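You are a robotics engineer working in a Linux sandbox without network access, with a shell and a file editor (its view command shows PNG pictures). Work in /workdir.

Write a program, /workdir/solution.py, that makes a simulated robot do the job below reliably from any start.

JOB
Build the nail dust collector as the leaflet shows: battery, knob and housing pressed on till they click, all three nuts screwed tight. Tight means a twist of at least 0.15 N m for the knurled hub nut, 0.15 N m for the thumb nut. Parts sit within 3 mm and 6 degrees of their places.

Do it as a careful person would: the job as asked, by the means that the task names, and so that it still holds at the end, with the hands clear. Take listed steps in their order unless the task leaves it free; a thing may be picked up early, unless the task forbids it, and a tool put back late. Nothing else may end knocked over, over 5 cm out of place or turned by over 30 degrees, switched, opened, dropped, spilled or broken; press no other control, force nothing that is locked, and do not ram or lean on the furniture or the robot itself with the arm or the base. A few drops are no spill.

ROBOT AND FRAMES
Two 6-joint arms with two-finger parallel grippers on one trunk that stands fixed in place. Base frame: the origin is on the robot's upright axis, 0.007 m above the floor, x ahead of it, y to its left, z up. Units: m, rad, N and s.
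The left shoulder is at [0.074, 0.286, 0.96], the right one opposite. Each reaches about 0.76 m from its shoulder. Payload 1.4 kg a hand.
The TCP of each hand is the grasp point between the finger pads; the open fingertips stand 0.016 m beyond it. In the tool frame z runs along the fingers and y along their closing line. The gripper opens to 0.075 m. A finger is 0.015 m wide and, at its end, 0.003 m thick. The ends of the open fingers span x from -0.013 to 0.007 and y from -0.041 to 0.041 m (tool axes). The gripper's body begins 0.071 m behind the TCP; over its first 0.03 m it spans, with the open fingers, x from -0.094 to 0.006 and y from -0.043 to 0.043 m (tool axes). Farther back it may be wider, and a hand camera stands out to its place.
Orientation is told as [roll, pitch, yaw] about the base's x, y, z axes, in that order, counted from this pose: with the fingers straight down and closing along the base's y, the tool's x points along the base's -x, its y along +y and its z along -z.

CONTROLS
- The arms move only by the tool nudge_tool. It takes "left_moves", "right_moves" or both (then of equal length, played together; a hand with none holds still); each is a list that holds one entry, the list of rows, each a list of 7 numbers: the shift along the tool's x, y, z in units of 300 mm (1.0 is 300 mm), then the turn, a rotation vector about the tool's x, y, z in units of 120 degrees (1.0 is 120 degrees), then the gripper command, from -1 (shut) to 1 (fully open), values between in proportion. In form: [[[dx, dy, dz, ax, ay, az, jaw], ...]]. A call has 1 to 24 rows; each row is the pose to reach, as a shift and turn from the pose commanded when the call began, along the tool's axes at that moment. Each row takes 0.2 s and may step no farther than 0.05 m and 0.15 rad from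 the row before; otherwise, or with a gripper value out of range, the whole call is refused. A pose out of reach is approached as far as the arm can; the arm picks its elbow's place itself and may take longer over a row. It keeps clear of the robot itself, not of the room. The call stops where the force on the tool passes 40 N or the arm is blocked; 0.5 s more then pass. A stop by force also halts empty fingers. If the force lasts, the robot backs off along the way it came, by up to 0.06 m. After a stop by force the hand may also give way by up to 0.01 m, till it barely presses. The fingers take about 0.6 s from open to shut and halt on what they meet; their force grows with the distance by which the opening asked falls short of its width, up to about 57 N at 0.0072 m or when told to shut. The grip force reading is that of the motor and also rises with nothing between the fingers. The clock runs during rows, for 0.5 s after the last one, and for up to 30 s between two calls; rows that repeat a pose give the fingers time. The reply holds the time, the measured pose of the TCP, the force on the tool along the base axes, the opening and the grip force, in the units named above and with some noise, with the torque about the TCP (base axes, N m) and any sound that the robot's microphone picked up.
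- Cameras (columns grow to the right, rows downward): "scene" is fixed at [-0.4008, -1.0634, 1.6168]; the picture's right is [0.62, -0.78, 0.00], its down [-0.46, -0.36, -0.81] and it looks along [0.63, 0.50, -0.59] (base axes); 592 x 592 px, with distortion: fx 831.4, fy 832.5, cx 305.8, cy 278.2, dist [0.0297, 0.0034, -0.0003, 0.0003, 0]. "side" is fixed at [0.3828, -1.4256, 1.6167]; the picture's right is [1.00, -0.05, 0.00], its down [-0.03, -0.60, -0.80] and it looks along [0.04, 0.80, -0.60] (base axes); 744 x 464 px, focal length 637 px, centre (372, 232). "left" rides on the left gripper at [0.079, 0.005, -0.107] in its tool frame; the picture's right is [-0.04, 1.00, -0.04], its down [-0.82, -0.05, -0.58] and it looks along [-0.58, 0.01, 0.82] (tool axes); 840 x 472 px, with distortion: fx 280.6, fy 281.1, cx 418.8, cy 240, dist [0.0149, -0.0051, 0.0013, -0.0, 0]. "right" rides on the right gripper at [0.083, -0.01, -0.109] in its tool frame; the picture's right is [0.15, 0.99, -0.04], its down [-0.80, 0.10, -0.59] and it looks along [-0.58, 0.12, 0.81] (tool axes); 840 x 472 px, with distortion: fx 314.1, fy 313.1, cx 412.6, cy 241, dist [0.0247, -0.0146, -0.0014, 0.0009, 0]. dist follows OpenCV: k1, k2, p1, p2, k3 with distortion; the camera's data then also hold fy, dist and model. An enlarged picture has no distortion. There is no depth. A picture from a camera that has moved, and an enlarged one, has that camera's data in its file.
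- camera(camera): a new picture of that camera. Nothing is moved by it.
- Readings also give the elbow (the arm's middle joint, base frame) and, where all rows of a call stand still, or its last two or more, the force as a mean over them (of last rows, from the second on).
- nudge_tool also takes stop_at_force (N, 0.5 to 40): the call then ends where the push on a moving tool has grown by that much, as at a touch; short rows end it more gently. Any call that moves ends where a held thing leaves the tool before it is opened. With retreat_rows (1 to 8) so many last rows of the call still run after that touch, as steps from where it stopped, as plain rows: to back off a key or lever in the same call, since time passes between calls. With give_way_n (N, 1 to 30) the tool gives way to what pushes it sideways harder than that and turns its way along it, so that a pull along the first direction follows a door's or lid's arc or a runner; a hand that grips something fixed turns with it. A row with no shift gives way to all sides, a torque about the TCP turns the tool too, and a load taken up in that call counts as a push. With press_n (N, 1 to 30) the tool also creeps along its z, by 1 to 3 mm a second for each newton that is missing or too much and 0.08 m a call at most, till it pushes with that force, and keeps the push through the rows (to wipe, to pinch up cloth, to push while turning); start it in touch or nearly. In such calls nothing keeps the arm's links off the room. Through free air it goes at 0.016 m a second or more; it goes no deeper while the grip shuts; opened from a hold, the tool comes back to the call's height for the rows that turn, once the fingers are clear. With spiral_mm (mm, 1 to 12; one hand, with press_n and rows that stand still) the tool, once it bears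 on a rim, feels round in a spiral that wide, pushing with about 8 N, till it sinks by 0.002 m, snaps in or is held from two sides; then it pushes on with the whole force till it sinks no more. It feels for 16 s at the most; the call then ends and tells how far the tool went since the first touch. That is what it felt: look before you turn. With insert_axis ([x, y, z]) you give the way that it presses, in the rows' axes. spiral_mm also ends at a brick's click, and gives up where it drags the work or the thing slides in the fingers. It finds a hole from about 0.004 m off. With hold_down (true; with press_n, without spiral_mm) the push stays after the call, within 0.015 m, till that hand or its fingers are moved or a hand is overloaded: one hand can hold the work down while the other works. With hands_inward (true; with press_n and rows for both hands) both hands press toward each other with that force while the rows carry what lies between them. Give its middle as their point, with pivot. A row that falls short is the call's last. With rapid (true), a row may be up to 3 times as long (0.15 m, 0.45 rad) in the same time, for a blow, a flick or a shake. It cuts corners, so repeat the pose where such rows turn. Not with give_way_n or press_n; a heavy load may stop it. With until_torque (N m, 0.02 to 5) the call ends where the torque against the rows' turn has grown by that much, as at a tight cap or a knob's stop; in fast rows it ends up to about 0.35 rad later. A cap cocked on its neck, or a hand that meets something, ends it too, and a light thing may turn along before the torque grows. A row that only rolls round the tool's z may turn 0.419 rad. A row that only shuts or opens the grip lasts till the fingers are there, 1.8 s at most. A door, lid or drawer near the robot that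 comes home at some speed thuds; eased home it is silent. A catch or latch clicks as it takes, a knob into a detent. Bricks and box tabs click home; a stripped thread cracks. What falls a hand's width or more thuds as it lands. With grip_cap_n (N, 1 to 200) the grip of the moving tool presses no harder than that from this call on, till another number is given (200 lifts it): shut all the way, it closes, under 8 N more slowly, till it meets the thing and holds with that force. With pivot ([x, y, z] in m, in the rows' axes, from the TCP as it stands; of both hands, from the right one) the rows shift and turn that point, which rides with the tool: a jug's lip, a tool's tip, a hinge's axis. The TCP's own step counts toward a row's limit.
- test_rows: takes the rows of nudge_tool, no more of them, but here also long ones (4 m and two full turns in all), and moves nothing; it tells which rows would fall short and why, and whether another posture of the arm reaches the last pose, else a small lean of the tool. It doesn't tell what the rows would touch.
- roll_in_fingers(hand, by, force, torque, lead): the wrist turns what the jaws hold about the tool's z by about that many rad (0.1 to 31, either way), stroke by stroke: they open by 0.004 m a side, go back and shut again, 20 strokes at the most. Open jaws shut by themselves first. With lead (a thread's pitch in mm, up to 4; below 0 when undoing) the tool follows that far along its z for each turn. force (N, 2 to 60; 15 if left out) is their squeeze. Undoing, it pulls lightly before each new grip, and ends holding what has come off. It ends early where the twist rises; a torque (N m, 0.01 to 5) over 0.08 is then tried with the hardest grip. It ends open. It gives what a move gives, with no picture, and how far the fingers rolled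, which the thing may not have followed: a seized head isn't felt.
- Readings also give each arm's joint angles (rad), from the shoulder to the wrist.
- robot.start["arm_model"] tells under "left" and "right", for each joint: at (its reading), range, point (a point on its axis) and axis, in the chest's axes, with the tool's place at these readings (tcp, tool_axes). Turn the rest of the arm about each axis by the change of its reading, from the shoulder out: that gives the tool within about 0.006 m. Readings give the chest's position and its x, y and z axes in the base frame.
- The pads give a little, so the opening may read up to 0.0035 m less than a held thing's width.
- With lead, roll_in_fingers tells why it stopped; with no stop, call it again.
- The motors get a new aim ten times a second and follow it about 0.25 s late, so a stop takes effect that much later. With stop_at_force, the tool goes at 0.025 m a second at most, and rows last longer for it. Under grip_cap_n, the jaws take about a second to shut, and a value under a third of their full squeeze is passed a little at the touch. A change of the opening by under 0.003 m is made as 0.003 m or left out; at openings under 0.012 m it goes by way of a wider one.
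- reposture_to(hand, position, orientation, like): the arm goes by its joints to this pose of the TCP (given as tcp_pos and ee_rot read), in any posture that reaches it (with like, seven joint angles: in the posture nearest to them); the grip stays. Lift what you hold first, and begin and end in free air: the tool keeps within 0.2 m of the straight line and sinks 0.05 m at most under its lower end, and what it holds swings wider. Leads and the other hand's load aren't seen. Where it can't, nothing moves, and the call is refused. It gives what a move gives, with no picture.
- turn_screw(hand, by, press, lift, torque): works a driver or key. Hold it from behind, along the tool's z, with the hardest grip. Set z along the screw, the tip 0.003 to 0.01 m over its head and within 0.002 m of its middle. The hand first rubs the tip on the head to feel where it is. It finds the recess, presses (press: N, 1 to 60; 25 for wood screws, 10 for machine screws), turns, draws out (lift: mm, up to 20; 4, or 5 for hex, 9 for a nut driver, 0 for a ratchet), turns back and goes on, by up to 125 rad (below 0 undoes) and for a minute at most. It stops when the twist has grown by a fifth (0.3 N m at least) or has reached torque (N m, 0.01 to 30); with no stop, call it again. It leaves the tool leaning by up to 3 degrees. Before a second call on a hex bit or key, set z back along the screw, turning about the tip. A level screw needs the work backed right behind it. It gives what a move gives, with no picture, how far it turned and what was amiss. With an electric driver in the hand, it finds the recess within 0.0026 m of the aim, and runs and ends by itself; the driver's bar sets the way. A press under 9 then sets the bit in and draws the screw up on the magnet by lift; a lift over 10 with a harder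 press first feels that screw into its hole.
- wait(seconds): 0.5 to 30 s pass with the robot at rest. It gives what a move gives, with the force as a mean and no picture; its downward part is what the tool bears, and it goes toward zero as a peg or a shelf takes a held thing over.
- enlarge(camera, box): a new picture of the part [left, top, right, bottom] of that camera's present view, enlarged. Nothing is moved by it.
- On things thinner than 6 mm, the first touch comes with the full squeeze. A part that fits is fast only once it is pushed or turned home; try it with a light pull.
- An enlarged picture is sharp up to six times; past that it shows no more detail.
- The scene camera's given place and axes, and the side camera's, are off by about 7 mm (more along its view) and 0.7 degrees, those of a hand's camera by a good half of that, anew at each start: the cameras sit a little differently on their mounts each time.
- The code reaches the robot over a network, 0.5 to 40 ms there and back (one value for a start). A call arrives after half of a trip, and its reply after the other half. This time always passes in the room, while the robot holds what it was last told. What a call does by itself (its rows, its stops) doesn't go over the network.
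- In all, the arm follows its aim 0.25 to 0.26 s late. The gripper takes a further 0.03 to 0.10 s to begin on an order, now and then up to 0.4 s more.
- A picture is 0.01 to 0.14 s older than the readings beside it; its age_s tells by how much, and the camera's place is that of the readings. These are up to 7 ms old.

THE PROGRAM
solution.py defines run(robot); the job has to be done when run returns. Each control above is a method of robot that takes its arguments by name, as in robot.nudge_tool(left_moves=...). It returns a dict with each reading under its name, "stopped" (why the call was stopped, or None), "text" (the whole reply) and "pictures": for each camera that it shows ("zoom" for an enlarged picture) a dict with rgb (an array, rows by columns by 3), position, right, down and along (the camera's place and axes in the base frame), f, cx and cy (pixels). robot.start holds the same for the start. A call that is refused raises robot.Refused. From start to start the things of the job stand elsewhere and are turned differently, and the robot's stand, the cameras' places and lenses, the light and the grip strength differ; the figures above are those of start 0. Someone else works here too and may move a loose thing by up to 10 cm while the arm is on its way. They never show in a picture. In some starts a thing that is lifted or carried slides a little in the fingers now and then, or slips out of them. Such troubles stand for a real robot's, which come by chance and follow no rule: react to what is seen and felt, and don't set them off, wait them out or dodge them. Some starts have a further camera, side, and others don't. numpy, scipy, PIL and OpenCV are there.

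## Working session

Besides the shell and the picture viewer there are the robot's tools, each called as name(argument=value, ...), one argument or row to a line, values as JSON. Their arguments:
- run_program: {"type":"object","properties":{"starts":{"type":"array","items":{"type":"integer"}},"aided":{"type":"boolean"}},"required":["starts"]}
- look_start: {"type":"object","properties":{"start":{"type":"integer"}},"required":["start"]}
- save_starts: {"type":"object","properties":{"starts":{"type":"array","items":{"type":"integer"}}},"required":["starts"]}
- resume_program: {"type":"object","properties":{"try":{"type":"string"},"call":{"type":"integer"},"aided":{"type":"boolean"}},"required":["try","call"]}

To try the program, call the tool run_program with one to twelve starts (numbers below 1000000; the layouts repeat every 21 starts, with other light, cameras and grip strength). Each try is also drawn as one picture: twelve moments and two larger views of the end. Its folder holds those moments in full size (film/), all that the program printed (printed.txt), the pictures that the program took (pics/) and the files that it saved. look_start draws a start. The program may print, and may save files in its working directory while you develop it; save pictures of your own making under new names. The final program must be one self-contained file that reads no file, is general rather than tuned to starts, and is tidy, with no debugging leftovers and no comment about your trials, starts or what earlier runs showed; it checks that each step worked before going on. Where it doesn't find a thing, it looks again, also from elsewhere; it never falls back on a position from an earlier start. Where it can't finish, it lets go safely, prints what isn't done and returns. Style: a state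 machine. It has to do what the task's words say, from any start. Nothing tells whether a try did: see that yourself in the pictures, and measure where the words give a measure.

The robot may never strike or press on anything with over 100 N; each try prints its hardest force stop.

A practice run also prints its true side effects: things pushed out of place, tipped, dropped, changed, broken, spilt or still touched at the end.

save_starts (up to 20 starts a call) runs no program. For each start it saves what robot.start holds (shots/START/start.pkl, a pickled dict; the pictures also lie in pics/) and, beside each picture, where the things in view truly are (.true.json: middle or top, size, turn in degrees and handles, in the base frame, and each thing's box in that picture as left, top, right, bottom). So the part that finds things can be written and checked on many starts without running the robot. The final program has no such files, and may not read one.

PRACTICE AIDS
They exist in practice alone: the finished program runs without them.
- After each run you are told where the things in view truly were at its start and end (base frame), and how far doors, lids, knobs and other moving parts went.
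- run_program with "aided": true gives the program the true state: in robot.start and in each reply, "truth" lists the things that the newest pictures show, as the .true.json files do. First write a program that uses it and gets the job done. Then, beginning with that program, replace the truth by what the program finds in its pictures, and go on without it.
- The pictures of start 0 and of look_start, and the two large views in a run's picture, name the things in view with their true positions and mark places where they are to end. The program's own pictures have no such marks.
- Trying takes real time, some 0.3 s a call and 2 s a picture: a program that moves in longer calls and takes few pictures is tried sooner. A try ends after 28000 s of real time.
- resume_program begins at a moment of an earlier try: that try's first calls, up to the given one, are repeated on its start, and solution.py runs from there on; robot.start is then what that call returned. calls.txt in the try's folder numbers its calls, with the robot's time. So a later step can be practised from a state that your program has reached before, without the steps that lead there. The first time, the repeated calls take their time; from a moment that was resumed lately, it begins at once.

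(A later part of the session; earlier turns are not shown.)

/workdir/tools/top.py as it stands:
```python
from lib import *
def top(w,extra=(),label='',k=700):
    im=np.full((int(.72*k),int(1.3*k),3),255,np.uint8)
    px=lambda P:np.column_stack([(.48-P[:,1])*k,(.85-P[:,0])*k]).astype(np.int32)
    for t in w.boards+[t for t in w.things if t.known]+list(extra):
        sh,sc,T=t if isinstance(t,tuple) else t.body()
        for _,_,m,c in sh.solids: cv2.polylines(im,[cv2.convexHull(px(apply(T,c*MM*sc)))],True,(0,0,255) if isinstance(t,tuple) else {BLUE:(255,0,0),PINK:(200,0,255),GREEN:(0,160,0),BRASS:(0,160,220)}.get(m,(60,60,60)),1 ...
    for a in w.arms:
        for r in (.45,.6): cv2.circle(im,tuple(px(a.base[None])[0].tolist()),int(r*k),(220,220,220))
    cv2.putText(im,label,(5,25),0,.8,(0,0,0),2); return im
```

```bash
cd /workdir && cat src/70_hands.py src/80_job.py
```

```text
# ---------------------------------------------------------------- what the hands can do

# Where a hand looks over the table from: swing inwards (degrees), reach and height (m), and tilt (degrees).
PARKED = {"right": (-30, 0.18, 0.08, 15), "left": (8, 0.18, 0.08, 15)}
LOOKOUTS = [{"right": (10, 0.26, 0.1, 15), "left": (45, 0.3, 0.1, 15)},
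            {"right": (-10, 0.22, 0.06, 0), "left": (40, 0.26, 0.06, 0)},
            {"right": (-25, 0.28, 0.1, 15), "left": (15, 0.28, 0.1, 15)},
            {"left": PARKED["left"], "right": (40, 0.3, 0.06, 0)},
            {"left": PARKED["left"], "right": (15, 0.44, 0.06, 10)},
            PARKED]


class Hands:
    TOUCH, FIRM, TIGHT = 6.0, 31.0, 0.25
    SOFT_SQUEEZE = 2.0 * MM
    # Where to try again, along and across the camera's view. Along it, a thing that catches too low seems too far off.
    PECKS = np.array([(0, 0), (1, 0), (-1, 0), (2, 0.5), (-2, -0.5), (0.5, -1.3), (-0.5, 1.3), (0, 0)]) * MM

    def __init__(self, world, scout, planner):
        self.world, self.scout, self.planner = world, scout, planner

    def travel(self, arm, T, opening=None):
        aims = arm.aims_for(self.planner.path(arm, T, opening or arm.width))
        arm.move(aims + aims[-1:] * 2, opening)

    def stand(self, arm, stance):
        swing, reach, height, tilt = stance
        swing *= arm.sign * DEG
        T = pose(arm.base + rot_z(swing) @ (reach, 0, height), hand_axes(swing, tilt * DEG))
        if not arm.load and norm(gap(T, arm.T)[:3]) > 0.03:
            self.travel(arm, T, FULL_OPENING)

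    def spread_out(self, stances):
        for side, stance in stances.items():
            self.stand(getattr(self.world, side), stance)

    def make_way(self, arm):
        self.spread_out({side: stance for side, stance in PARKED.items() if side != arm.side})

    def circle(self, arm, thing):
        """Looks at a thing from three sides, which tells much about the arm and the size of the kit."""
        self.make_way(arm)
        ahead, reach = heading(thing.middle - arm.base), min(0.42, distance_from(arm, thing.middle) - 0.08)
        for height, turn in ((0.16, -0.7), (0.11, 0.7), (0.12, 0.0)):
            place = arm.base + rot_z(ahead) @ (reach, 0, thing.middle[2] + height - arm.base[2])
            self.travel(arm, pose(place, hand_axes(ahead + turn, 0.3)))
            self.world.find_fingers(arm)
            self.world.look(arm.camera, thing)

    def watch(self, arm, thing, landmarks=()):
        """Sees where a thing and at least one of the landmarks are."""
        world, camera = self.world, arm.camera
        if arm.load and not arm.grips:
            raise Setback(f"the {thing.name} has slipped out of the fingers")
        if landmarks:
            world.chassis.loosen(spread((0.3, 0.3, 0), (0, 0, 0.15)))
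        for doubt, margin in ((1, 0.04 if landmarks else 0.02), (3, 0.07)):
            view = world.snap(camera, thing.corners(), margin)
            adrift = bool(landmarks) and not any([world.sight(camera, view, mark) for mark in landmarks])
            seen = world.sight_load(arm, view, doubt) if arm.load is thing else world.sight(camera, view, thing)
            if seen and not adrift and (arm.load is not thing or self.pinched(arm)):
                return
            arm.doubt(2)
            if not seen and arm.load is not thing:
                thing.loosen(spread(5, 6))
            if adrift:
                world.chassis.loosen(spread((15, 15, 0), (0, 0, 6)))
        world.lose(world.chassis if adrift else thing)

    @staticmethod
    def pinched(arm):
        thing = arm.load
        return thing.shape.distance(apply(inv(thing.local), [PINCH, *(TIPS + PINCH)]) / thing.scale).min() < 1 * MM

    def inspect(self, arm, thing, afresh):
        """Sees how a loose thing lies."""
        def found(radius):
            return self.scout.examine(arm.camera, thing, thing.middle, radius + 0.4 * thing.shape.extent, 0.35)

        thing.loosen(spread((3, 3, 1), (0.5, 0.5, 2)))
        if not (afresh and thing.kind is not CHASSIS and found(0.015) or self.world.look(arm.camera, thing) or found(0.04)):
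            self.scout.mistaken.append((thing.kind, thing.middle))
            self.world.lose(thing)

    @staticmethod
    def depth(thing, hand):
        """How far the fingertips are below a thing's top."""
        return max(0.0, thing.corners()[:, 2].max() - apply(hand, TIPS + PINCH)[:, 2].min())

    def hover(self, move, height):
        return raised(move.hand, self.depth(move.thing, move.hand) + height)

    def grasp(self, move):
        """Takes a thing from just above it, lifts it and sees how it sits between the fingers."""
        arm, thing, planned = move.arm, move.thing, move.thing.middle

        def hand(above=0.0):
            return shifted(move.hand, thing.middle - planned + UP * above)

        arm.go(hand(3 * MM))
        for _ in range(3):
            if not self.world.hides(thing, arm.camera.T[:3, 3]):
                self.watch(arm, thing)
            miss = norm(gap(hand(), arm.T)[:2])
            arm.go(hand())
            if miss < 2.5 * MM:
                break
        if norm(gap(hand(), arm.T)[:3]) > 5 * MM:
            raise Setback(f"the hand did not get to the {thing.name}")
        if thing.kind is DAMPER:
            arm.pinch(move.width - self.SOFT_SQUEEZE)
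        else:
            arm.jaws(0.0)
        if not arm.grips or abs(arm.width - move.width) > 6 * MM:
            raise Setback(f"the fingers missed the {thing.name}")
        thing.local = inv(thing.parent.T) @ shifted(move.source, thing.middle - planned)
        thing.attach(arm)
        arm.load = thing
        thing.loosen(spread((0.5, 4, 0.3), (4, 1, 4)), pose(PINCH))
        thing.pin(inv(move.hand) @ move.source, spread((1e3, 0.5, 1e3), (1.5, 1e3, 1.5)))
        arm.rise(0.06 if thing.kind is CHASSIS else 0.03)
        thing.loosen(spread(0.3, (0.3, 2, 0.3)), pose(PINCH))
        if thing.kind in (MOTOR, IMPELLER):
            thing.loosen(spread(0, (0, 0, 12)), thing.local)
        gripped = apply(inv(thing.local), PINCH)
        if not self.world.look(arm.camera, thing):
            self.watch(arm, thing)
        slide = apply(thing.local, gripped) - PINCH
        if norm(slide) > 5 * MM or thing.kind is DAMPER and slide @ arm.T[2, :3] < -2 * MM:
            raise Setback(f"the {thing.name} has slid between the fingers")

    def carry(self, arm, T):
        self.travel(arm, T @ inv(arm.load.local))

    @staticmethod
    def check_turn(thing, goal):
        if norm(gap(goal, thing.T)[3:]) > 9 * DEG:
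            raise Setback(f"the {thing.name} has turned between the fingers")

    def touch_down(self, arm, goal):
        arm.go(raised(goal, 3 * MM) @ inv(arm.load.local))
        if arm.load.kind is DAMPER:
            arm.go(raised(goal, -2.5 * MM) @ inv(arm.load.local))
        else:
            self.feel_down(arm)

    def feel_down(self, arm):
        touch = max(self.TOUCH - 1, min(arm.force[2], self.TOUCH) + 3)
        for _ in range(25):
            if arm.force[2] > touch:
                return
            arm.rise(-3 * MM)
        raise Setback(f"nothing bears the {arm.load.name}")

    def drag(self, arm, goal, thing, shift):
        """Lowers what is held over a thing, draws both over the table and lifts it off again."""
        start = raised(goal, -2.5 * MM) @ inv(arm.load.local)
        for share in (0, *np.linspace(0, 1, 8)):
            start = raised(start, 1.5 * MM * (arm.force[2] > self.TOUCH))
            arm.go(shifted(start, share * shift), pace=0.006)
        arm.go(shifted(arm.T, -8 * MM * unit(shift)))
        arm.rise(0.04)
        thing.put(self.world.table, shifted(thing.T, shift - 0.015 * unit(shift)), spread((10, 10, 1), 1))
        self.watch(arm, arm.load)

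    def align(self, arm, seat, edge, aside):
        """Brings the held thing over its seat, just clear of an edge at this height, or higher if it gets no nearer there."""
        thing, above, beside = arm.load, edge + 3 * MM, math.inf
        for slack in np.linspace(0.9, 1.8, 8) * MM * (2 if seat.fixing == RAM else 1):
            if arm.force[2] > self.TOUCH:
                arm.relax(3 * MM)
                above += 2 * MM
            self.watch(arm, thing, seat.landmarks)
            goal = shifted(seat.nearest(thing.T, above), aside)
            self.check_turn(thing, goal)
            miss = gap(goal, thing.T)
            if norm(miss[:2]) < slack and abs(miss[2]) < 2 * MM and norm(miss[3:]) * max(0.05, thing.shape.extent) < slack:
                return
            lift = 2 * MM if norm(miss[:2]) > max(2 * MM, 0.8 * beside) else 0.0
            above, beside = above + lift, norm(miss[:2])
            if beside + norm(miss[3:]) * thing.shape.extent > 8 * MM:
                lift += 8 * MM
            arm.go(raised(goal, lift) @ inv(thing.local), 1.0 if norm(miss[:3]) > 3 * MM else 0.7)
        raise Setback(f"the {thing.name} could not be lined up")

    def sink(self, arm, seat, step, steer, aside=0.0):
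        """Moves the held thing down into its seat by a step, and somewhat towards its middle."""
        thing, most = arm.load, spread(1.5, 1.5)
        goal = shifted(seat.nearest(thing.T, seat.misfit(thing)[1]), aside)
        hand = nudged(thing.T, np.clip(gap(goal, thing.T) * steer, -most, most)) @ inv(thing.local)
        arm.go(raised(hand, -step), pace=0.003)
        self.watch(arm, thing, seat.landmarks)

    def lower(self, arm, seat):
        """Slides the held thing into its seat as far as it goes easily. Where it catches, it is lifted and tried a little aside."""
        thing, touches, touching, aside, soft = arm.load, 0, False, 0.0, seat.kind is DAMPER
        partway = seat.fixing in (CLICK, THREAD)
        rim = seat.mouth - (5 if soft else 3.5 if partway else 2.3) * MM
        bottom = rim - 2 * MM if soft else 1 * MM
        enough = rim if soft or partway else seat.proud
        self.align(arm, seat, seat.mouth, aside)
        for _ in range(36):
            above, grip = seat.misfit(thing)[1], thing.seen_from(arm.camera)
            touches += touching
            if above < bottom or touches > len(self.PECKS) or touching and above < enough:
                break
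            if touching:
                enough += 0.15 * MM * (seat.fixing == THREAD)
                peck = self.PECKS[touches - 1] * (1.0 if soft else 0.6 if above > rim else 0.35)
                peck[0] += soft * 0.7 * np.clip(seat.mouth - 1.2 * MM - above, -2 * MM, 3 * MM)
                aside = rot_z(heading(thing.middle - arm.camera.T[:3, 3])) @ (*peck, 0)
                arm.rise(max(0.0, arm.reading[2, 3] - arm.aim[2, 3]) + 2 * MM)
                self.align(arm, seat, seat.mouth if above > rim else above, aside)
            else:
                careful = seat.fixing != RAM and (above > rim or seat.fixing or soft)
                self.sink(arm, seat, min(3 * MM if careful else 6 * MM, above - bottom + 1.2 * MM), 0.6, aside)
            slid = np.any(np.abs(gap(thing.seen_from(arm.camera), grip)) > spread(0.8, 3))
            touching = arm.force[2] > (0.4 if soft else 1) * self.TOUCH or slid
        if seat.misfit(thing)[1] > enough:
            raise Setback(f"the {thing.name} did not go into its seat")

    def press(self, arm, seat):
        for _ in range(18):
            if arm.clicked or arm.force[2] > self.FIRM:
                break
            self.sink(arm, seat, 2.5 * MM, np.repeat([0.0, 0.6 * (seat.fixing == CLICK)], 3))
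        arm.relax()
        if not arm.clicked:
            raise Setback(f"no click was heard under the {arm.load.name}")

    def let_go(self, arm, bearer):
        thing = arm.load
        if arm.force[2] > 4:
            arm.relax()
        arm.jaws(arm.width + RELEASE_GAP + 1 * MM)
        thing.attach(bearer)
        arm.load = None
        thing.loosen(spread((2, 2, 4), 3))
        arm.rise(self.depth(thing, arm.T) + 0.012, 0.008)
        arm.move([arm.aim])

    def twist(self, arm, seat, holds):
        """Gives a nut one stroke. Tells how far the hand turned, and whether the twist stopped it."""
        nut, opening = seat.thing, arm.opening
        for _ in range(4):
            nut.loosen(spread((0, 0, 0.7), 0))
            self.watch(arm, nut, seat.landmarks)
            hands = seat.pose(seat.misfit(nut)[1]) @ holds
            miss = norm(gap(hands[0], arm.T)[:2])
            arm.go(hands[0])
            if miss < 2 * MM:
                break
        aims = arm.aims_for(inverse(arm.base, hands))
        arm.jaws(0.0)
        if abs(arm.width - nut.kind.grips[0][1] * nut.scale) > 4 * MM:
            raise Setback(f"the fingers missed the {nut.name}")
        stopped = arm.play([raised(aim, -1.5 * MM) for aim in aims[1:]], until_torque=self.TIGHT)
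        arm.jaws(opening)
        if stopped:
            arm.aim = arm.reading
        reached = int(np.argmin([norm(gap(aim, arm.reading)[3:]) for aim in aims]))
        arm.move([raised(aim, 2 * MM) for aim in aims[reached::-1] + aims[:1]])
        self.world.chassis.loosen(spread((1, 1, 0), (0, 0, 3 if stopped else 0.5)))
        return reached * norm(gap(holds[0], holds[1])[3:]), bool(stopped)


# ---------------------------------------------------------------- the job as a state machine

State = enum.Enum("State", "SURVEY SEARCH CHOOSE APPROACH GRASP CARRY RAKE SET_DOWN INSERT PRESS RELEASE CHECK SCREW "
                           "RECOVER GIVE_UP FINISH END")


class Job:
    """Each state is the method of that name. It gives the next state, or raises a Setback."""
    MOST_SETBACKS, MOST_MOVES = 9, 18

    def __init__(self, robot):
        self.world = world = World(robot)
        self.scout, self.planner = Scout(world), Planner(world)
        self.hands = Hands(world, self.scout, self.planner)
        self.seats = leaflet_steps(*(world.all(kind)[0] for kind in (CHASSIS, MOTOR, IMPELLER, HOUSING, GRILLE)))
        self.arm, self.errand, self.move, self.troubled = world.right, None, NO_MOVE, None
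        self.berth, self.berthed, self.fumbles, self.picked = None, False, 0, NO_MOVE
        self.setbacks, self.moves = collections.Counter(), collections.Counter()

    def run(self):
        state = State.SURVEY
        while state is not State.END:
            try:
                state = getattr(self, state.name.lower())()
            except Exception as trouble:
                print(f"{state.name}: {trouble}")
                self.setbacks[self.seat] += 1
                self.troubled = state
                if state in (State.GIVE_UP, State.FINISH):
                    state = State(state.value + 1)
                else:
                    state = State.RECOVER if self.setbacks[self.seat] < self.MOST_SETBACKS else State.GIVE_UP
        undone = [f"{seat.kind.name} {seat.fixing or 'put in place'}" for seat in self.seats if not seat.done]
        print("Not done: " + "; ".join(undone) + "." if undone else "The dust collector is built.")

    @property
    def seat(self):
        return next((seat for seat in self.seats if not seat.done), None)

    @property
    def missing(self):
        return [thing for thing in self.world.things if not thing.known and thing.kind is not LEAFLET]

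    def scan(self):
        return self.scout.scan([arm.camera for arm in self.world.arms] + self.world.fixed)

    def look_about(self):
        for stances in LOOKOUTS:
            if self.missing:
                self.hands.spread_out(stances)
                self.scan()

    def survey(self):
        """Finds the parts and the boards."""
        world, hands = self.world, self.hands
        hands.spread_out(PARKED)
        for arm in world.arms:
            world.find_fingers(arm)
        self.scan()
        if not world.chassis.known:
            self.look_about()
        if not world.chassis.known:
            raise Setback("the chassis was not found")
        hands.circle(self.planner.nearest_arm(world.chassis), world.chassis)
        self.look_about()
        hands.spread_out(PARKED)
        self.scout.map_table(self.scan())
        for thing in [world.chassis, *world.loose()]:
            world.rest(thing)
        return State.CHOOSE

    def search(self):
        """Finds again what was moved or dropped."""
        self.scan()
        self.look_about()
        if self.missing:
            self.scout.mistaken.clear()
        return State.CHOOSE

    def choose(self):
        """Decides what is to be moved next."""
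        world, planner, seat = self.world, self.planner, self.seat
        if seat is None:
            return State.FINISH
        if self.moves[seat] > self.MOST_MOVES:
            return State.GIVE_UP
        if not world.chassis.known:
            raise Setback("the chassis was not found")
        if seat.thing:
            return State.SCREW
        if not self.berthed and self.berth is None:
            self.berth = planner.berth()
            self.berthed = self.berth is None
        for planner.pick_gap in PICK_GAPS:
            for self.errand in self.errands():
                self.move = self.errand()
                if self.move:
                    self.moves[seat] += 1
                    return State.CARRY if self.move.arm.load else State.APPROACH
        raise Setback(f"no {seat.kind.name} is in sight and in reach")

    def errands(self):
        """Planners of the moves that would help now, the most urgent first."""
        world, planner, seat, held = self.world, self.planner, self.seat, self.arm.load

        def bringing(thing):
            return lambda: planner.bring(thing, seat)

        def raking(thing):
            return lambda: planner.rake(thing)

        def aside(thing):
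            own = next((other for other in self.seats
                        if other.kind is thing.kind and not other.done and other.host not in world.loose()), None)
            return lambda: own and planner.relay(thing, own) or planner.relay(thing, None)

        def berthing():
            return planner.direct(world.chassis, self.berth[None])

        def clearing(thing, errand, depth):
            for other in planner.hindrances(thing, errand):
                yield from clearing(other, aside(other), depth - 1) if depth else [aside(other)]

        if held is world.chassis:
            yield berthing
        elif held:
            due = held.kind is seat.kind and self.berthed and self.fumbles < 2
            yield bringing(held) if due else aside(held)
        if held:
            yield lambda: self.picked
        if not self.berthed:
            planner.reserved = [world.chassis.body(self.berth)]
            yield from [aside(thing) for thing in planner.in_the_way(CHASSIS)] or [berthing]
            self.berthed = True
        planner.reserved = reserved = [world.housing.body(raised(other.pose(), 0.015)) for other in self.seats
                                       if other.kind is HOUSING and not other.done]
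        if seat.kind is HOUSING and self.moves[seat] < 4:
            yield from map(aside, planner.in_the_way(HOUSING))
        wanted = sorted((thing for thing in world.loose() if thing.kind is seat.kind),
                        key=lambda thing: norm(thing.middle - seat.pose()[:3, 3]))
        yield from map(bringing, wanted)
        for depth, thing in itertools.product((0, 1), wanted):
            planner.reserved = reserved
            yield from clearing(thing, bringing(thing), depth)
        for thing in wanted:
            if thing.kind.small and world.housing in world.loose() and distance_from(planner.nearest_arm(thing), thing.middle) > FAIR_REACH:
                planner.reserved = reserved + [world.housing.body(T) for T in planner.sweep(thing)]
                yield from map(aside, planner.in_the_way(HOUSING))
                yield raking(thing)
                yield from clearing(world.housing, raking(thing), 0)

    def replan(self):
        self.move = self.errand()
        if not self.move:
            raise Setback("no way to go on with this part")

    def approach(self):
        """Comes down over the part in stages, and plans the grip anew from each closer look."""
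        thing, seat = self.move.thing, self.seat
        for stage in range(5):
            self.arm, hover = self.move.arm, self.hands.hover(self.move, 0.02 if stage else 0.06)
            miss = gap(hover, self.arm.T)
            if stage > 1 and norm(miss[:2]) < 5 * MM and norm(miss[3:]) < 4 * DEG:
                return State.GRASP
            self.hands.make_way(self.arm)
            self.hands.travel(self.arm, hover, min(FULL_OPENING, self.move.width + self.planner.pick_gap))
            if stage < 4:
                self.hands.inspect(self.arm, thing, afresh=stage == 0)
                unpressed = seat.fixing == RAM or seat.fixing == CLICK and not self.arm.clicked
                if thing.kind is seat.kind and seat.holds(thing) and not unpressed:
                    return State.CHECK
                self.replan()
        return State.GRASP

    def grasp(self):
        self.fumbles, self.picked = 0, self.move._replace(goal=raised(self.move.source, 3 * MM), seat=None, catch=None)
        self.arm.clicked = False
        self.planner.failed_grips.append(self.move.hand)
        self.hands.grasp(self.move)
        self.planner.failed_grips.clear()
        self.replan()
        return State.CARRY

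    def carry(self):
        seat = self.move.seat
        self.hands.carry(self.arm, raised(self.move.goal, seat.mouth + 0.018 if seat else 0.018))
        return State.INSERT if seat else State.RAKE if self.move.catch else State.SET_DOWN

    def rake(self):
        self.hands.watch(self.arm, self.arm.load)
        self.hands.check_turn(self.arm.load, self.move.goal)
        self.hands.drag(self.arm, self.move.goal, *self.move.catch)
        return State.CHOOSE

    def set_down(self):
        thing = self.arm.load
        self.hands.watch(self.arm, thing)
        self.hands.check_turn(thing, self.move.goal)
        self.hands.touch_down(self.arm, self.move.goal)
        self.hands.let_go(self.arm, self.world.table)
        self.berthed |= thing is self.world.chassis
        self.hands.inspect(self.arm, thing, afresh=lean(thing.T) > 8 * DEG)
        self.world.rest(thing)
        return State.CHOOSE

    def insert(self):
        self.hands.lower(self.arm, self.seat)
        return State.PRESS if self.seat.fixing in (CLICK, RAM) else State.RELEASE

    def press(self):
        seat = self.seat
        self.hands.press(self.arm, seat)
        if seat.fixing == CLICK:
            return State.RELEASE
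        seat.host.seat.take(seat.host, home=True)
        seat.done = True
        return State.CHOOSE

    def release(self):
        """Lets go of a part in its seat, and sees where it has come to rest."""
        seat, thing = self.seat, self.arm.load
        self.hands.let_go(self.arm, seat.host)
        if seat.fixing == CLICK:
            thing.put(seat.host, seat.nearest(thing.T), spread(0.4, 0.5))
        else:
            above = 0.0 if thing.kind is DAMPER else max(0.0, seat.misfit(thing)[1])
            thing.put(seat.host, seat.nearest(thing.T, above), spread((0.7, 0.7, 4), 2))
        self.hands.watch(self.arm, thing, seat.landmarks)
        return State.CHECK

    def check(self):
        seat, thing = self.seat, self.move.thing
        if not seat.holds(thing):
            raise Setback(f"the {thing.name} does not sit in its place")
        seat.done = seat.fixing != THREAD
        seat.take(thing, home=self.arm.clicked if thing.kind is HOUSING else seat.done)
        if thing.kind is HOUSING and self.arm.clicked:
            self.seat.done = True
        return State.CHOOSE

    def screw(self):
        """Turns the nut stroke by stroke, till it is down and a new grip cannot turn it further."""
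        seat, nut = self.seat, self.seat.thing
        self.arm, holds = self.planner.stroke(seat)
        self.hands.make_way(self.arm)
        self.hands.travel(self.arm, seat.pose(seat.mouth + 0.015) @ holds[0], nut.kind.grips[0][1] + 0.012)
        turns, stops = 0.0, 0
        while turns < 16 and stops < 6:
            angle, stopped = self.hands.twist(self.arm, seat, holds)
            turns, stops = turns + angle / (2 * math.pi), (stops + 1) * stopped
            if stops > 1 and angle < 40 * DEG and seat.misfit(nut)[1] < 3.5 * MM:
                seat.done = True
                self.arm.rise(0.03)
                return State.CHOOSE
        raise Setback(f"the {nut.name} does not come tight")

    def recover(self):
        """Ends any push, lets go of a part that is no longer held well, and gets the hand clear."""
        arm, thing = self.arm, self.arm.load
        reply = self.world.robot.wait(seconds=1.0)
        for each in self.world.arms:
            each.read(reply)
        arm.relax()
        if thing:
            self.fumbles += 1
            unfit = self.troubled is State.GRASP or self.troubled is State.SET_DOWN and (self.fumbles > 2 or not thing.known)
            thing.known = arm.grips
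            if arm.grips and arm.clicked and self.move.seat is self.seat:
                return State.PRESS
            if arm.grips and unfit:
                self.hands.feel_down(arm)
            if unfit or not arm.grips:
                thing.attach(self.world.table)
                arm.load, thing.known, thing.dropped = None, False, True
        if not arm.load:
            arm.jaws(max(arm.opening, arm.width + RELEASE_GAP))
        height = min(arm.T[2, 3] + (0.035 if arm.load else 0.07), self.world.table.T[2, 3] + 0.2)
        arm.move(arm.aims_for([lifted(arm, arm.true_q, height)]), pace=0.008)
        arm.aim = arm.reading
        return State.SURVEY if not self.world.boards else State.SEARCH if self.missing else State.CHOOSE

    def give_up(self):
        """Puts back what is still held."""
        if self.arm.load and self.arm.grips:
            self.move = self.picked
            self.arm.rise(0.03)
            self.carry()
            self.hands.touch_down(self.arm, self.move.goal)
            self.hands.let_go(self.arm, self.world.table)
        return State.FINISH

    def finish(self):
        """Takes the hands away."""
        if not (self.arm.load and self.arm.grips):
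            self.arm.load = None
            self.arm.jaws(self.arm.width + RELEASE_GAP)
        self.hands.spread_out(PARKED)
        return State.END


def run(robot):
    Job(robot).run()
```

```bash
cd /workdir && ls /tmp/dry/6; wc /tmp/dry/6/my.txt; grep -n "GRASP:\|INSERT:\|APPROACH:\|: the" /tmp/dry/6/my.txt | head -20; grep -v "is built" /tmp/a.txt | cut -c1-150 | head -40; cat tools/dry.py
```

```text
fits.pkl
log.pkl
my.txt
  437  7431 31801 /tmp/dry/6/my.txt
1 moves 25 sim 684 cpu 25 r 0.552->0.461 hits 1 (32, -0.1) motoR knobR chasR battR dampL dampL housL grilR grilR filtR
3 moves 21 sim 620 cpu 27 r 0.471->0.471 hits 13 (151, -0.7) battR dampL housL dampL dampL grilR
5 moves 19 sim 577 cpu 16 r 0.497->0.497 hits 1 (193, -0.1) battR dampL nutR grilR
7 moves 23 sim 636 cpu 20 r 0.518->0.446 hits 1 (17, -0.4) nutR chasR battR dampL dampL impeL housL grilR
9 moves 19 sim 578 cpu 16 r 0.526->0.526 hits 0  battR dampR dampL grilR
11 moves 22 sim 639 cpu 23 r 0.556->0.459 hits 0  chasR battR dampL filtR grilR grilR nutR
13 moves 18 sim 532 cpu 17 r 0.450->0.450 hits 0  battR housL grilR
15 moves 17 sim 524 cpu 14 r 0.539->0.539 hits 16 (102, -1.8) battR grilR
17 moves 23 sim 662 cpu 24 r 0.488->0.488 hits 0  battR dampL dampL dampL motoL impeR housL grilR
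19 moves 22 sim 615 cpu 20 r 0.457->0.457 hits 1 (337, -0.3) battR dampR dampL housL grilR grilR nutR
"""dry run of the state machine with a perfect kinematic robot and no vision"""
import sys,os,time; sys.path.insert(0,'/workdir/tools')
os.makedirs('/tmp/dry',exist_ok=True); os.chdir('/tmp/dry')
import emu,lib; from emu import *
exec(open('/workdir/exp/dev.py').read(),lib.__dict__)
class Fake:
    class Refused(Exception): pass
    def __init__(s,e): s.start=e.start; s.t=0; s.width={'left':.075,'right':.075}; s.hits=[]; s.turn=0
    def reply(s,**k):
        r=dict(s.start); r.update(pictures={},time=s.t,stopped=None,truth=None)
        for h,T in s.T.items():
            R=T[:3,:3]@rot_y(-math.pi); r[h+'_tcp_pos']=T[:3,3].round(5).tolist(); r[h+'_ee_rot']=[math.atan2(R[2,1],R[2,2]),-math.asin(R[2,0]),math.atan2(R[1,0],R[0,0])]
            r[h+'_gripper_width']=s.width[h]; r[h+'_contact_force']=[0,0,0]; r[h+'_grip_force']=5
        r.update(k); return r
    def wait(s,seconds): return s.reply()
    def nudge_tool(s,**kw):
        h='left' if 'left_moves' in kw else 'right'; rows=kw[h+'_moves'][0]; J=lib.JOB; w=J.world; arm=getattr(w,h); assert len(rows)<=24; prev=np.eye(4); k={}; lim=3 if kw.get('rapid') else 1
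        for r in rows:
            S=pose(np.array(r[:3])*.3,rot_exp(np.array(r[3:6])*120*DEG)); d=gap(S,prev); prev=S; assert norm(d[:3])<.05*lim and norm(d[3:])<.15*lim
            c=J.planner.clearance((hand_shape(round(max(s.width[h],(r[6]+1)/2*.075)/MM)),1.,s.cmd[h]@S),w.bodies([arm.load,J.move.thing]),.01)
            if c<0 and not (arm.load and arm.force[2]>1): s.hits.append((lib.REC.n,round(float(c)*1e3,1)))
        s.t+=.2*len(rows)+.5; s.T[h]=s.cmd[h]=s.cmd[h]@S; o=(r[6]+1)/2*.075
        if not arm.load or o>s.width[h]: s.width[h]=o or (.022 if J.seat.thing else J.move.width)
        if arm.load:
            X=s.T[h]@arm.load.local; seat=J.move.seat
            if seat: pen=seat.pose(.006*(seat.fixing==THREAD))[2,3]-X[2,3] if norm((seat.pose()-X)[:2,3])<.01 else 0
            else: pen=w.ground(X[None,:3,3],w.things)[0]-arm.load.corners(X)[:,2].min()
            if pen>0: s.T[h]=raised(s.T[h],pen); k[h+'_contact_force']=[0,0,round(pen*1700,1)]
            if pen>.008: k['heard']='snap'
        if 'until_torque' in kw:
            n=J.seat.thing; n.local[2,3]-=min(.004,J.seat.misfit(n)[1])
            if J.seat.misfit(n)[1]<.001: s.T[h]=s.cmd[h]=s.cmd[h]@inv(S); k['stopped']='torque'
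        return s.reply(**k)
World.look=lambda s,c,thing:True
Hands.watch=lambda s,a,t,l=():None
World.find_fingers=lambda s,a:True
World.rest=lambda s,t:None
Frame.pin=lambda s,l,sg:None
def inspect(s,arm,t,afresh):
    w=s.world
    if lean(t.T)<30*DEG and t.parent is w.table and getattr(t,'moved',0):
        T=t.T; t.local=inv(w.table.T)@pose([*T[:2,3],w.ground(T[None,:3,3],w.things)[0]],rot_exp(unit(np.cross(T[:3,2],UP))*lean(T))@T[:3,:3])
Hands.inspect=inspect
_lg=Hands.let_go
def lg(s,arm,b): arm.load.moved=1; _lg(s,arm,b)
Hands.let_go=lg
def scan(s,cams):
    w=s.world
    if w.chassis.known: return
    ch=[t for t in e.truth if 'chassis' in t['name']][0]; w.table.local[2,3]=ch['foot_top_z'][0]; w.belief.scale=ch['size'][0]/.2
    if st>20:
        w.belief.scale=rng.uniform(.92,1.03); off=rng.normal(0,.005,3); w.table.local[2,3]+=off[2]
        for t in e.truth: t['centre']=t['centre']+off
    for t in e.truth:
        k=TRUE.get(t['name'])
        if 'board' in t['name']:
            B=Board(w.belief,t['size'][0]); B.put(w.table,pose([*t['centre'][:2],w.table.T[2,3]],rot_z(t['yaw']*DEG)),spread(1,1)); w.boards.append(B)
        free=[x for x in w.all(k) if not x.known]
        if not free: continue
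        R=rot_z(t['yaw']*DEG)
        if t['tilt']>20: R=rot_z(rng.uniform(0,7))@rot_y(t['tilt']*DEG)@rot_z(rng.integers(4)*math.pi/2)
        free[0].put(w.table,pose(np.array(t['centre'])-R@k.shape.middle*w.belief.scale,R),spread(1,1)); free[0].known=True
    L=w.all(LEAFLET)[0]
    if not L.known:
        import pickle; W=pickle.load(open(f'/tmp/world{105+st%21}.pkl','rb'))[0]; X=[t for t in W.things if t.name=='leaflet'][0]
        if X.known: L.put(w.table,shifted(X.T,w.chassis.middle-W.all(W.things[4].kind)[0].middle),spread(1,1)); L.known=True
    if len(w.boards)<2:
        import pickle; W=pickle.load(open(f'/tmp/world{105+st%21}.pkl','rb'))[0]; d=w.chassis.middle-W.all(W.things[4].kind)[0].middle
        for b in W.boards:
            if all(norm((b.T-x.T)[:2,3])>.1 for x in w.boards):
                B=Board(w.belief,2*b.half); B.put(w.table,pose([*(b.T[:3,3]+d)[:2],w.table.T[2,3]],rot_z(heading(b.T[:3,0]))),spread(1,1)); w.boards.append(B)
def scan2(s,cams):
    w=s.world; new=not w.chassis.known; scan(s,cams)
    if new and st>20:
        t=[w.chassis,*w.loose()][rng.integers(15)]; H=cv2.convexHull(np.vstack([apply(b.T,b.shape.corners) for b in w.boards])[:,:2].astype(np.float32))
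        for _ in range(50):
            T=shifted(t.T,rot_z(rng.uniform(0,7))[:,0]*rng.uniform(.03,.1)); m=apply(T,t.shape.middle); g=w.ground(t.corners(T),w.things); T=raised(T,g.max()-t.corners(T)[:,2].min())
            if np.ptp(g)<.002 and cv2.pointPolygonTest(H,m[:2].tolist(),True)>0 and min(distance_from(a,m) for a in w.arms)<.62 and all(separation(t.body(T),b,.02)>.015 for b in w.bodies([t,*w.boards])): t.local=inv(w.table.T)@T; break
Scout.scan=scan2; Scout.map_table=lambda s,v:None
from top import top
_rec=Job.recover
def rec(s):
    if sum(s.setbacks.values())==1: cv2.imwrite(f'/tmp/dry/fail{st}.png',top(s.world,[(hand_shape(30),1,s.move.hand)] if s.move.arm else [],str(st)))
    return _rec(s)
Job.recover=rec
_sv=Job.survey
def sv(s):
    r=_sv(s); b=s.planner.berth(); cv2.imwrite(f'/tmp/dry/start{st}.png',top(s.world,[] if b is None else [s.world.chassis.body(b)],str(st))); return r
Job.survey=sv
Job.MOST_SETBACKS=2
for st in map(int,sys.argv[1:]):
    os.makedirs(f'/tmp/dry/{st}',exist_ok=True); os.chdir(f'/tmp/dry/{st}'); rng=np.random.default_rng(st); t0=time.time()
    e=Emu(105+st%21); F=Fake(e); lib.JOB=J=Job(lib.Recorder(F)); F.T={a.side:a.reading for a in J.world.arms}; F.cmd=dict(F.T); J.run()
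    L=[l.split('carry')[1].strip() for l in open('my.txt') if 'STATE carry' in l]; ch=[t for t in e.truth if 'chassis' in t['name']][0]
    print(st,'moves',len(L),'sim %.0f cpu %.0f'%(F.t,time.time()-t0),'r %.3f->%.3f'%(distance_from(J.world.right,np.array(ch['centre'])),distance_from(J.world.right,J.world.chassis.middle)),'hits',len(F.hits),min(F.hits,key=lambda h:h[1],default=''),
          ' '.join(l.split(' cost')[0].split()[-2][:4]+l.split(' cost')[0].split()[-1][0].upper() for l in L if 'seat' not in l),flush=True)
```

```bash
cd /workdir && grep -n "STATE" /tmp/dry/6/my.txt | sed -n 18,50p | cut -c1-220; echo; grep -n "STATE carry" /tmp/dry/12/my.txt | head -12 | cut -c1-220
```

```text
69:[50 p0 80s] STATE carry battery battery right cost 3.1 seat r 0.37 tilt 0 w 43
71:[51 p0 82s] STATE insert battery
78:[57 p0 90s] STATE press battery
85:[62 p0 95s] STATE release battery
89:[65 p0 98s] STATE check battery
90:[65 p0 98s] STATE choose damper scale 0.930 cpu 35 real 36
91:[65 p0 98s] STATE approach damper damper right cost 3.8 [ 430. -270.] r 0.41 tilt 7 w 13
95:[68 p0 107s] STATE grasp damper
101:[73 p0 116s] STATE carry damper damper right cost 3.9 [ 415. -270.] r 0.41 tilt 7 w 11
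103:[74 p0 120s] STATE set_down damper
109:[79 p0 125s] STATE choose damper scale 0.930 cpu 37 real 39
110:[79 p0 125s] STATE approach damper damper right cost 3.8 [ 475. -270.] r 0.47 tilt 7 w 13
113:[81 p0 129s] STATE grasp damper
119:[86 p0 138s] STATE carry damper damper right cost 4.2 [ 475. -285.] r 0.47 tilt 7 w 11
121:[87 p0 142s] STATE set_down damper
127:[92 p0 147s] STATE choose damper scale 0.930 cpu 40 real 41
128:[92 p0 147s] STATE approach damper damper right cost 3.0 [ 475. -285.] r 0.42 tilt 7 w 13
131:[94 p0 150s] STATE grasp damper
137:[99 p0 159s] STATE carry damper damper right cost 3.6 [ 475. -285.] r 0.42 tilt 7 w 11
139:[100 p0 160s] STATE set_down damper
145:[105 p0 165s] STATE choose damper scale 0.930 cpu 43 real 44
146:[105 p0 165s] STATE approach damper damper right cost 3.0 [ 475. -285.] r 0.42 tilt 7 w 13
149:[107 p0 167s] STATE grasp damper
155:[112 p0 176s] STATE carry damper damper right cost 3.6 [ 475. -285.] r 0.42 tilt 7 w 11
157:[113 p0 177s] STATE set_down damper
163:[118 p0 183s] STATE choose damper scale 0.930 cpu 45 real 47
164:[118 p0 183s] STATE approach damper damper right cost 3.0 [ 475. -285.] r 0.42 tilt 7 w 13
167:[120 p0 185s] STATE grasp damper
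173:[125 p0 194s] STATE carry damper damper right cost 3.6 [ 475. -285.] r 0.42 tilt 7 w 11
175:[126 p0 195s] STATE set_down damper
181:[131 p0 200s] STATE choose damper scale 0.930 cpu 48 real 49
182:[131 p0 200s] STATE approach damper damper right cost 3.0 [ 475. -285.] r 0.42 tilt 7 w 13
185:[133 p0 203s] STATE grasp damper

17:[12 p0 24s] STATE carry knob knob right cost 0.2 seat r 0.50 tilt 7 w 22
46:[32 p0 51s] STATE carry battery battery right cost 7.2 [ 369.  -498.6] r 0.31 tilt 41 w 33
67:[48 p0 72s] STATE carry battery battery right cost 0.6 seat r 0.37 tilt 14 w 34
99:[71 p0 107s] STATE carry damper damper right cost 0.5 seat r 0.36 tilt 7 w 12
123:[88 p0 134s] STATE carry damper damper left cost 4.0 [430.  90.] r 0.47 tilt 14 w 12
141:[101 p0 152s] STATE carry damper damper left cost 3.8 [430.  90.] r 0.43 tilt 14 w 12
159:[114 p0 170s] STATE carry damper damper left cost 3.8 [430.  90.] r 0.43 tilt 14 w 12
177:[127 p0 187s] STATE carry damper damper left cost 3.8 [430.  90.] r 0.43 tilt 14 w 12
195:[140 p0 205s] STATE carry damper damper left cost 3.8 [430.  90.] r 0.43 tilt 14 w 12
213:[153 p0 223s] STATE carry damper damper left cost 3.8 [430.  90.] r 0.43 tilt 14 w 12
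231:[166 p0 241s] STATE carry damper damper left cost 3.8 [430.  90.] r 0.43 tilt 14 w 12
249:[179 p0 258s] STATE carry damper damper left cost 3.8 [430.  90.] r 0.43 tilt 14 w 12
```

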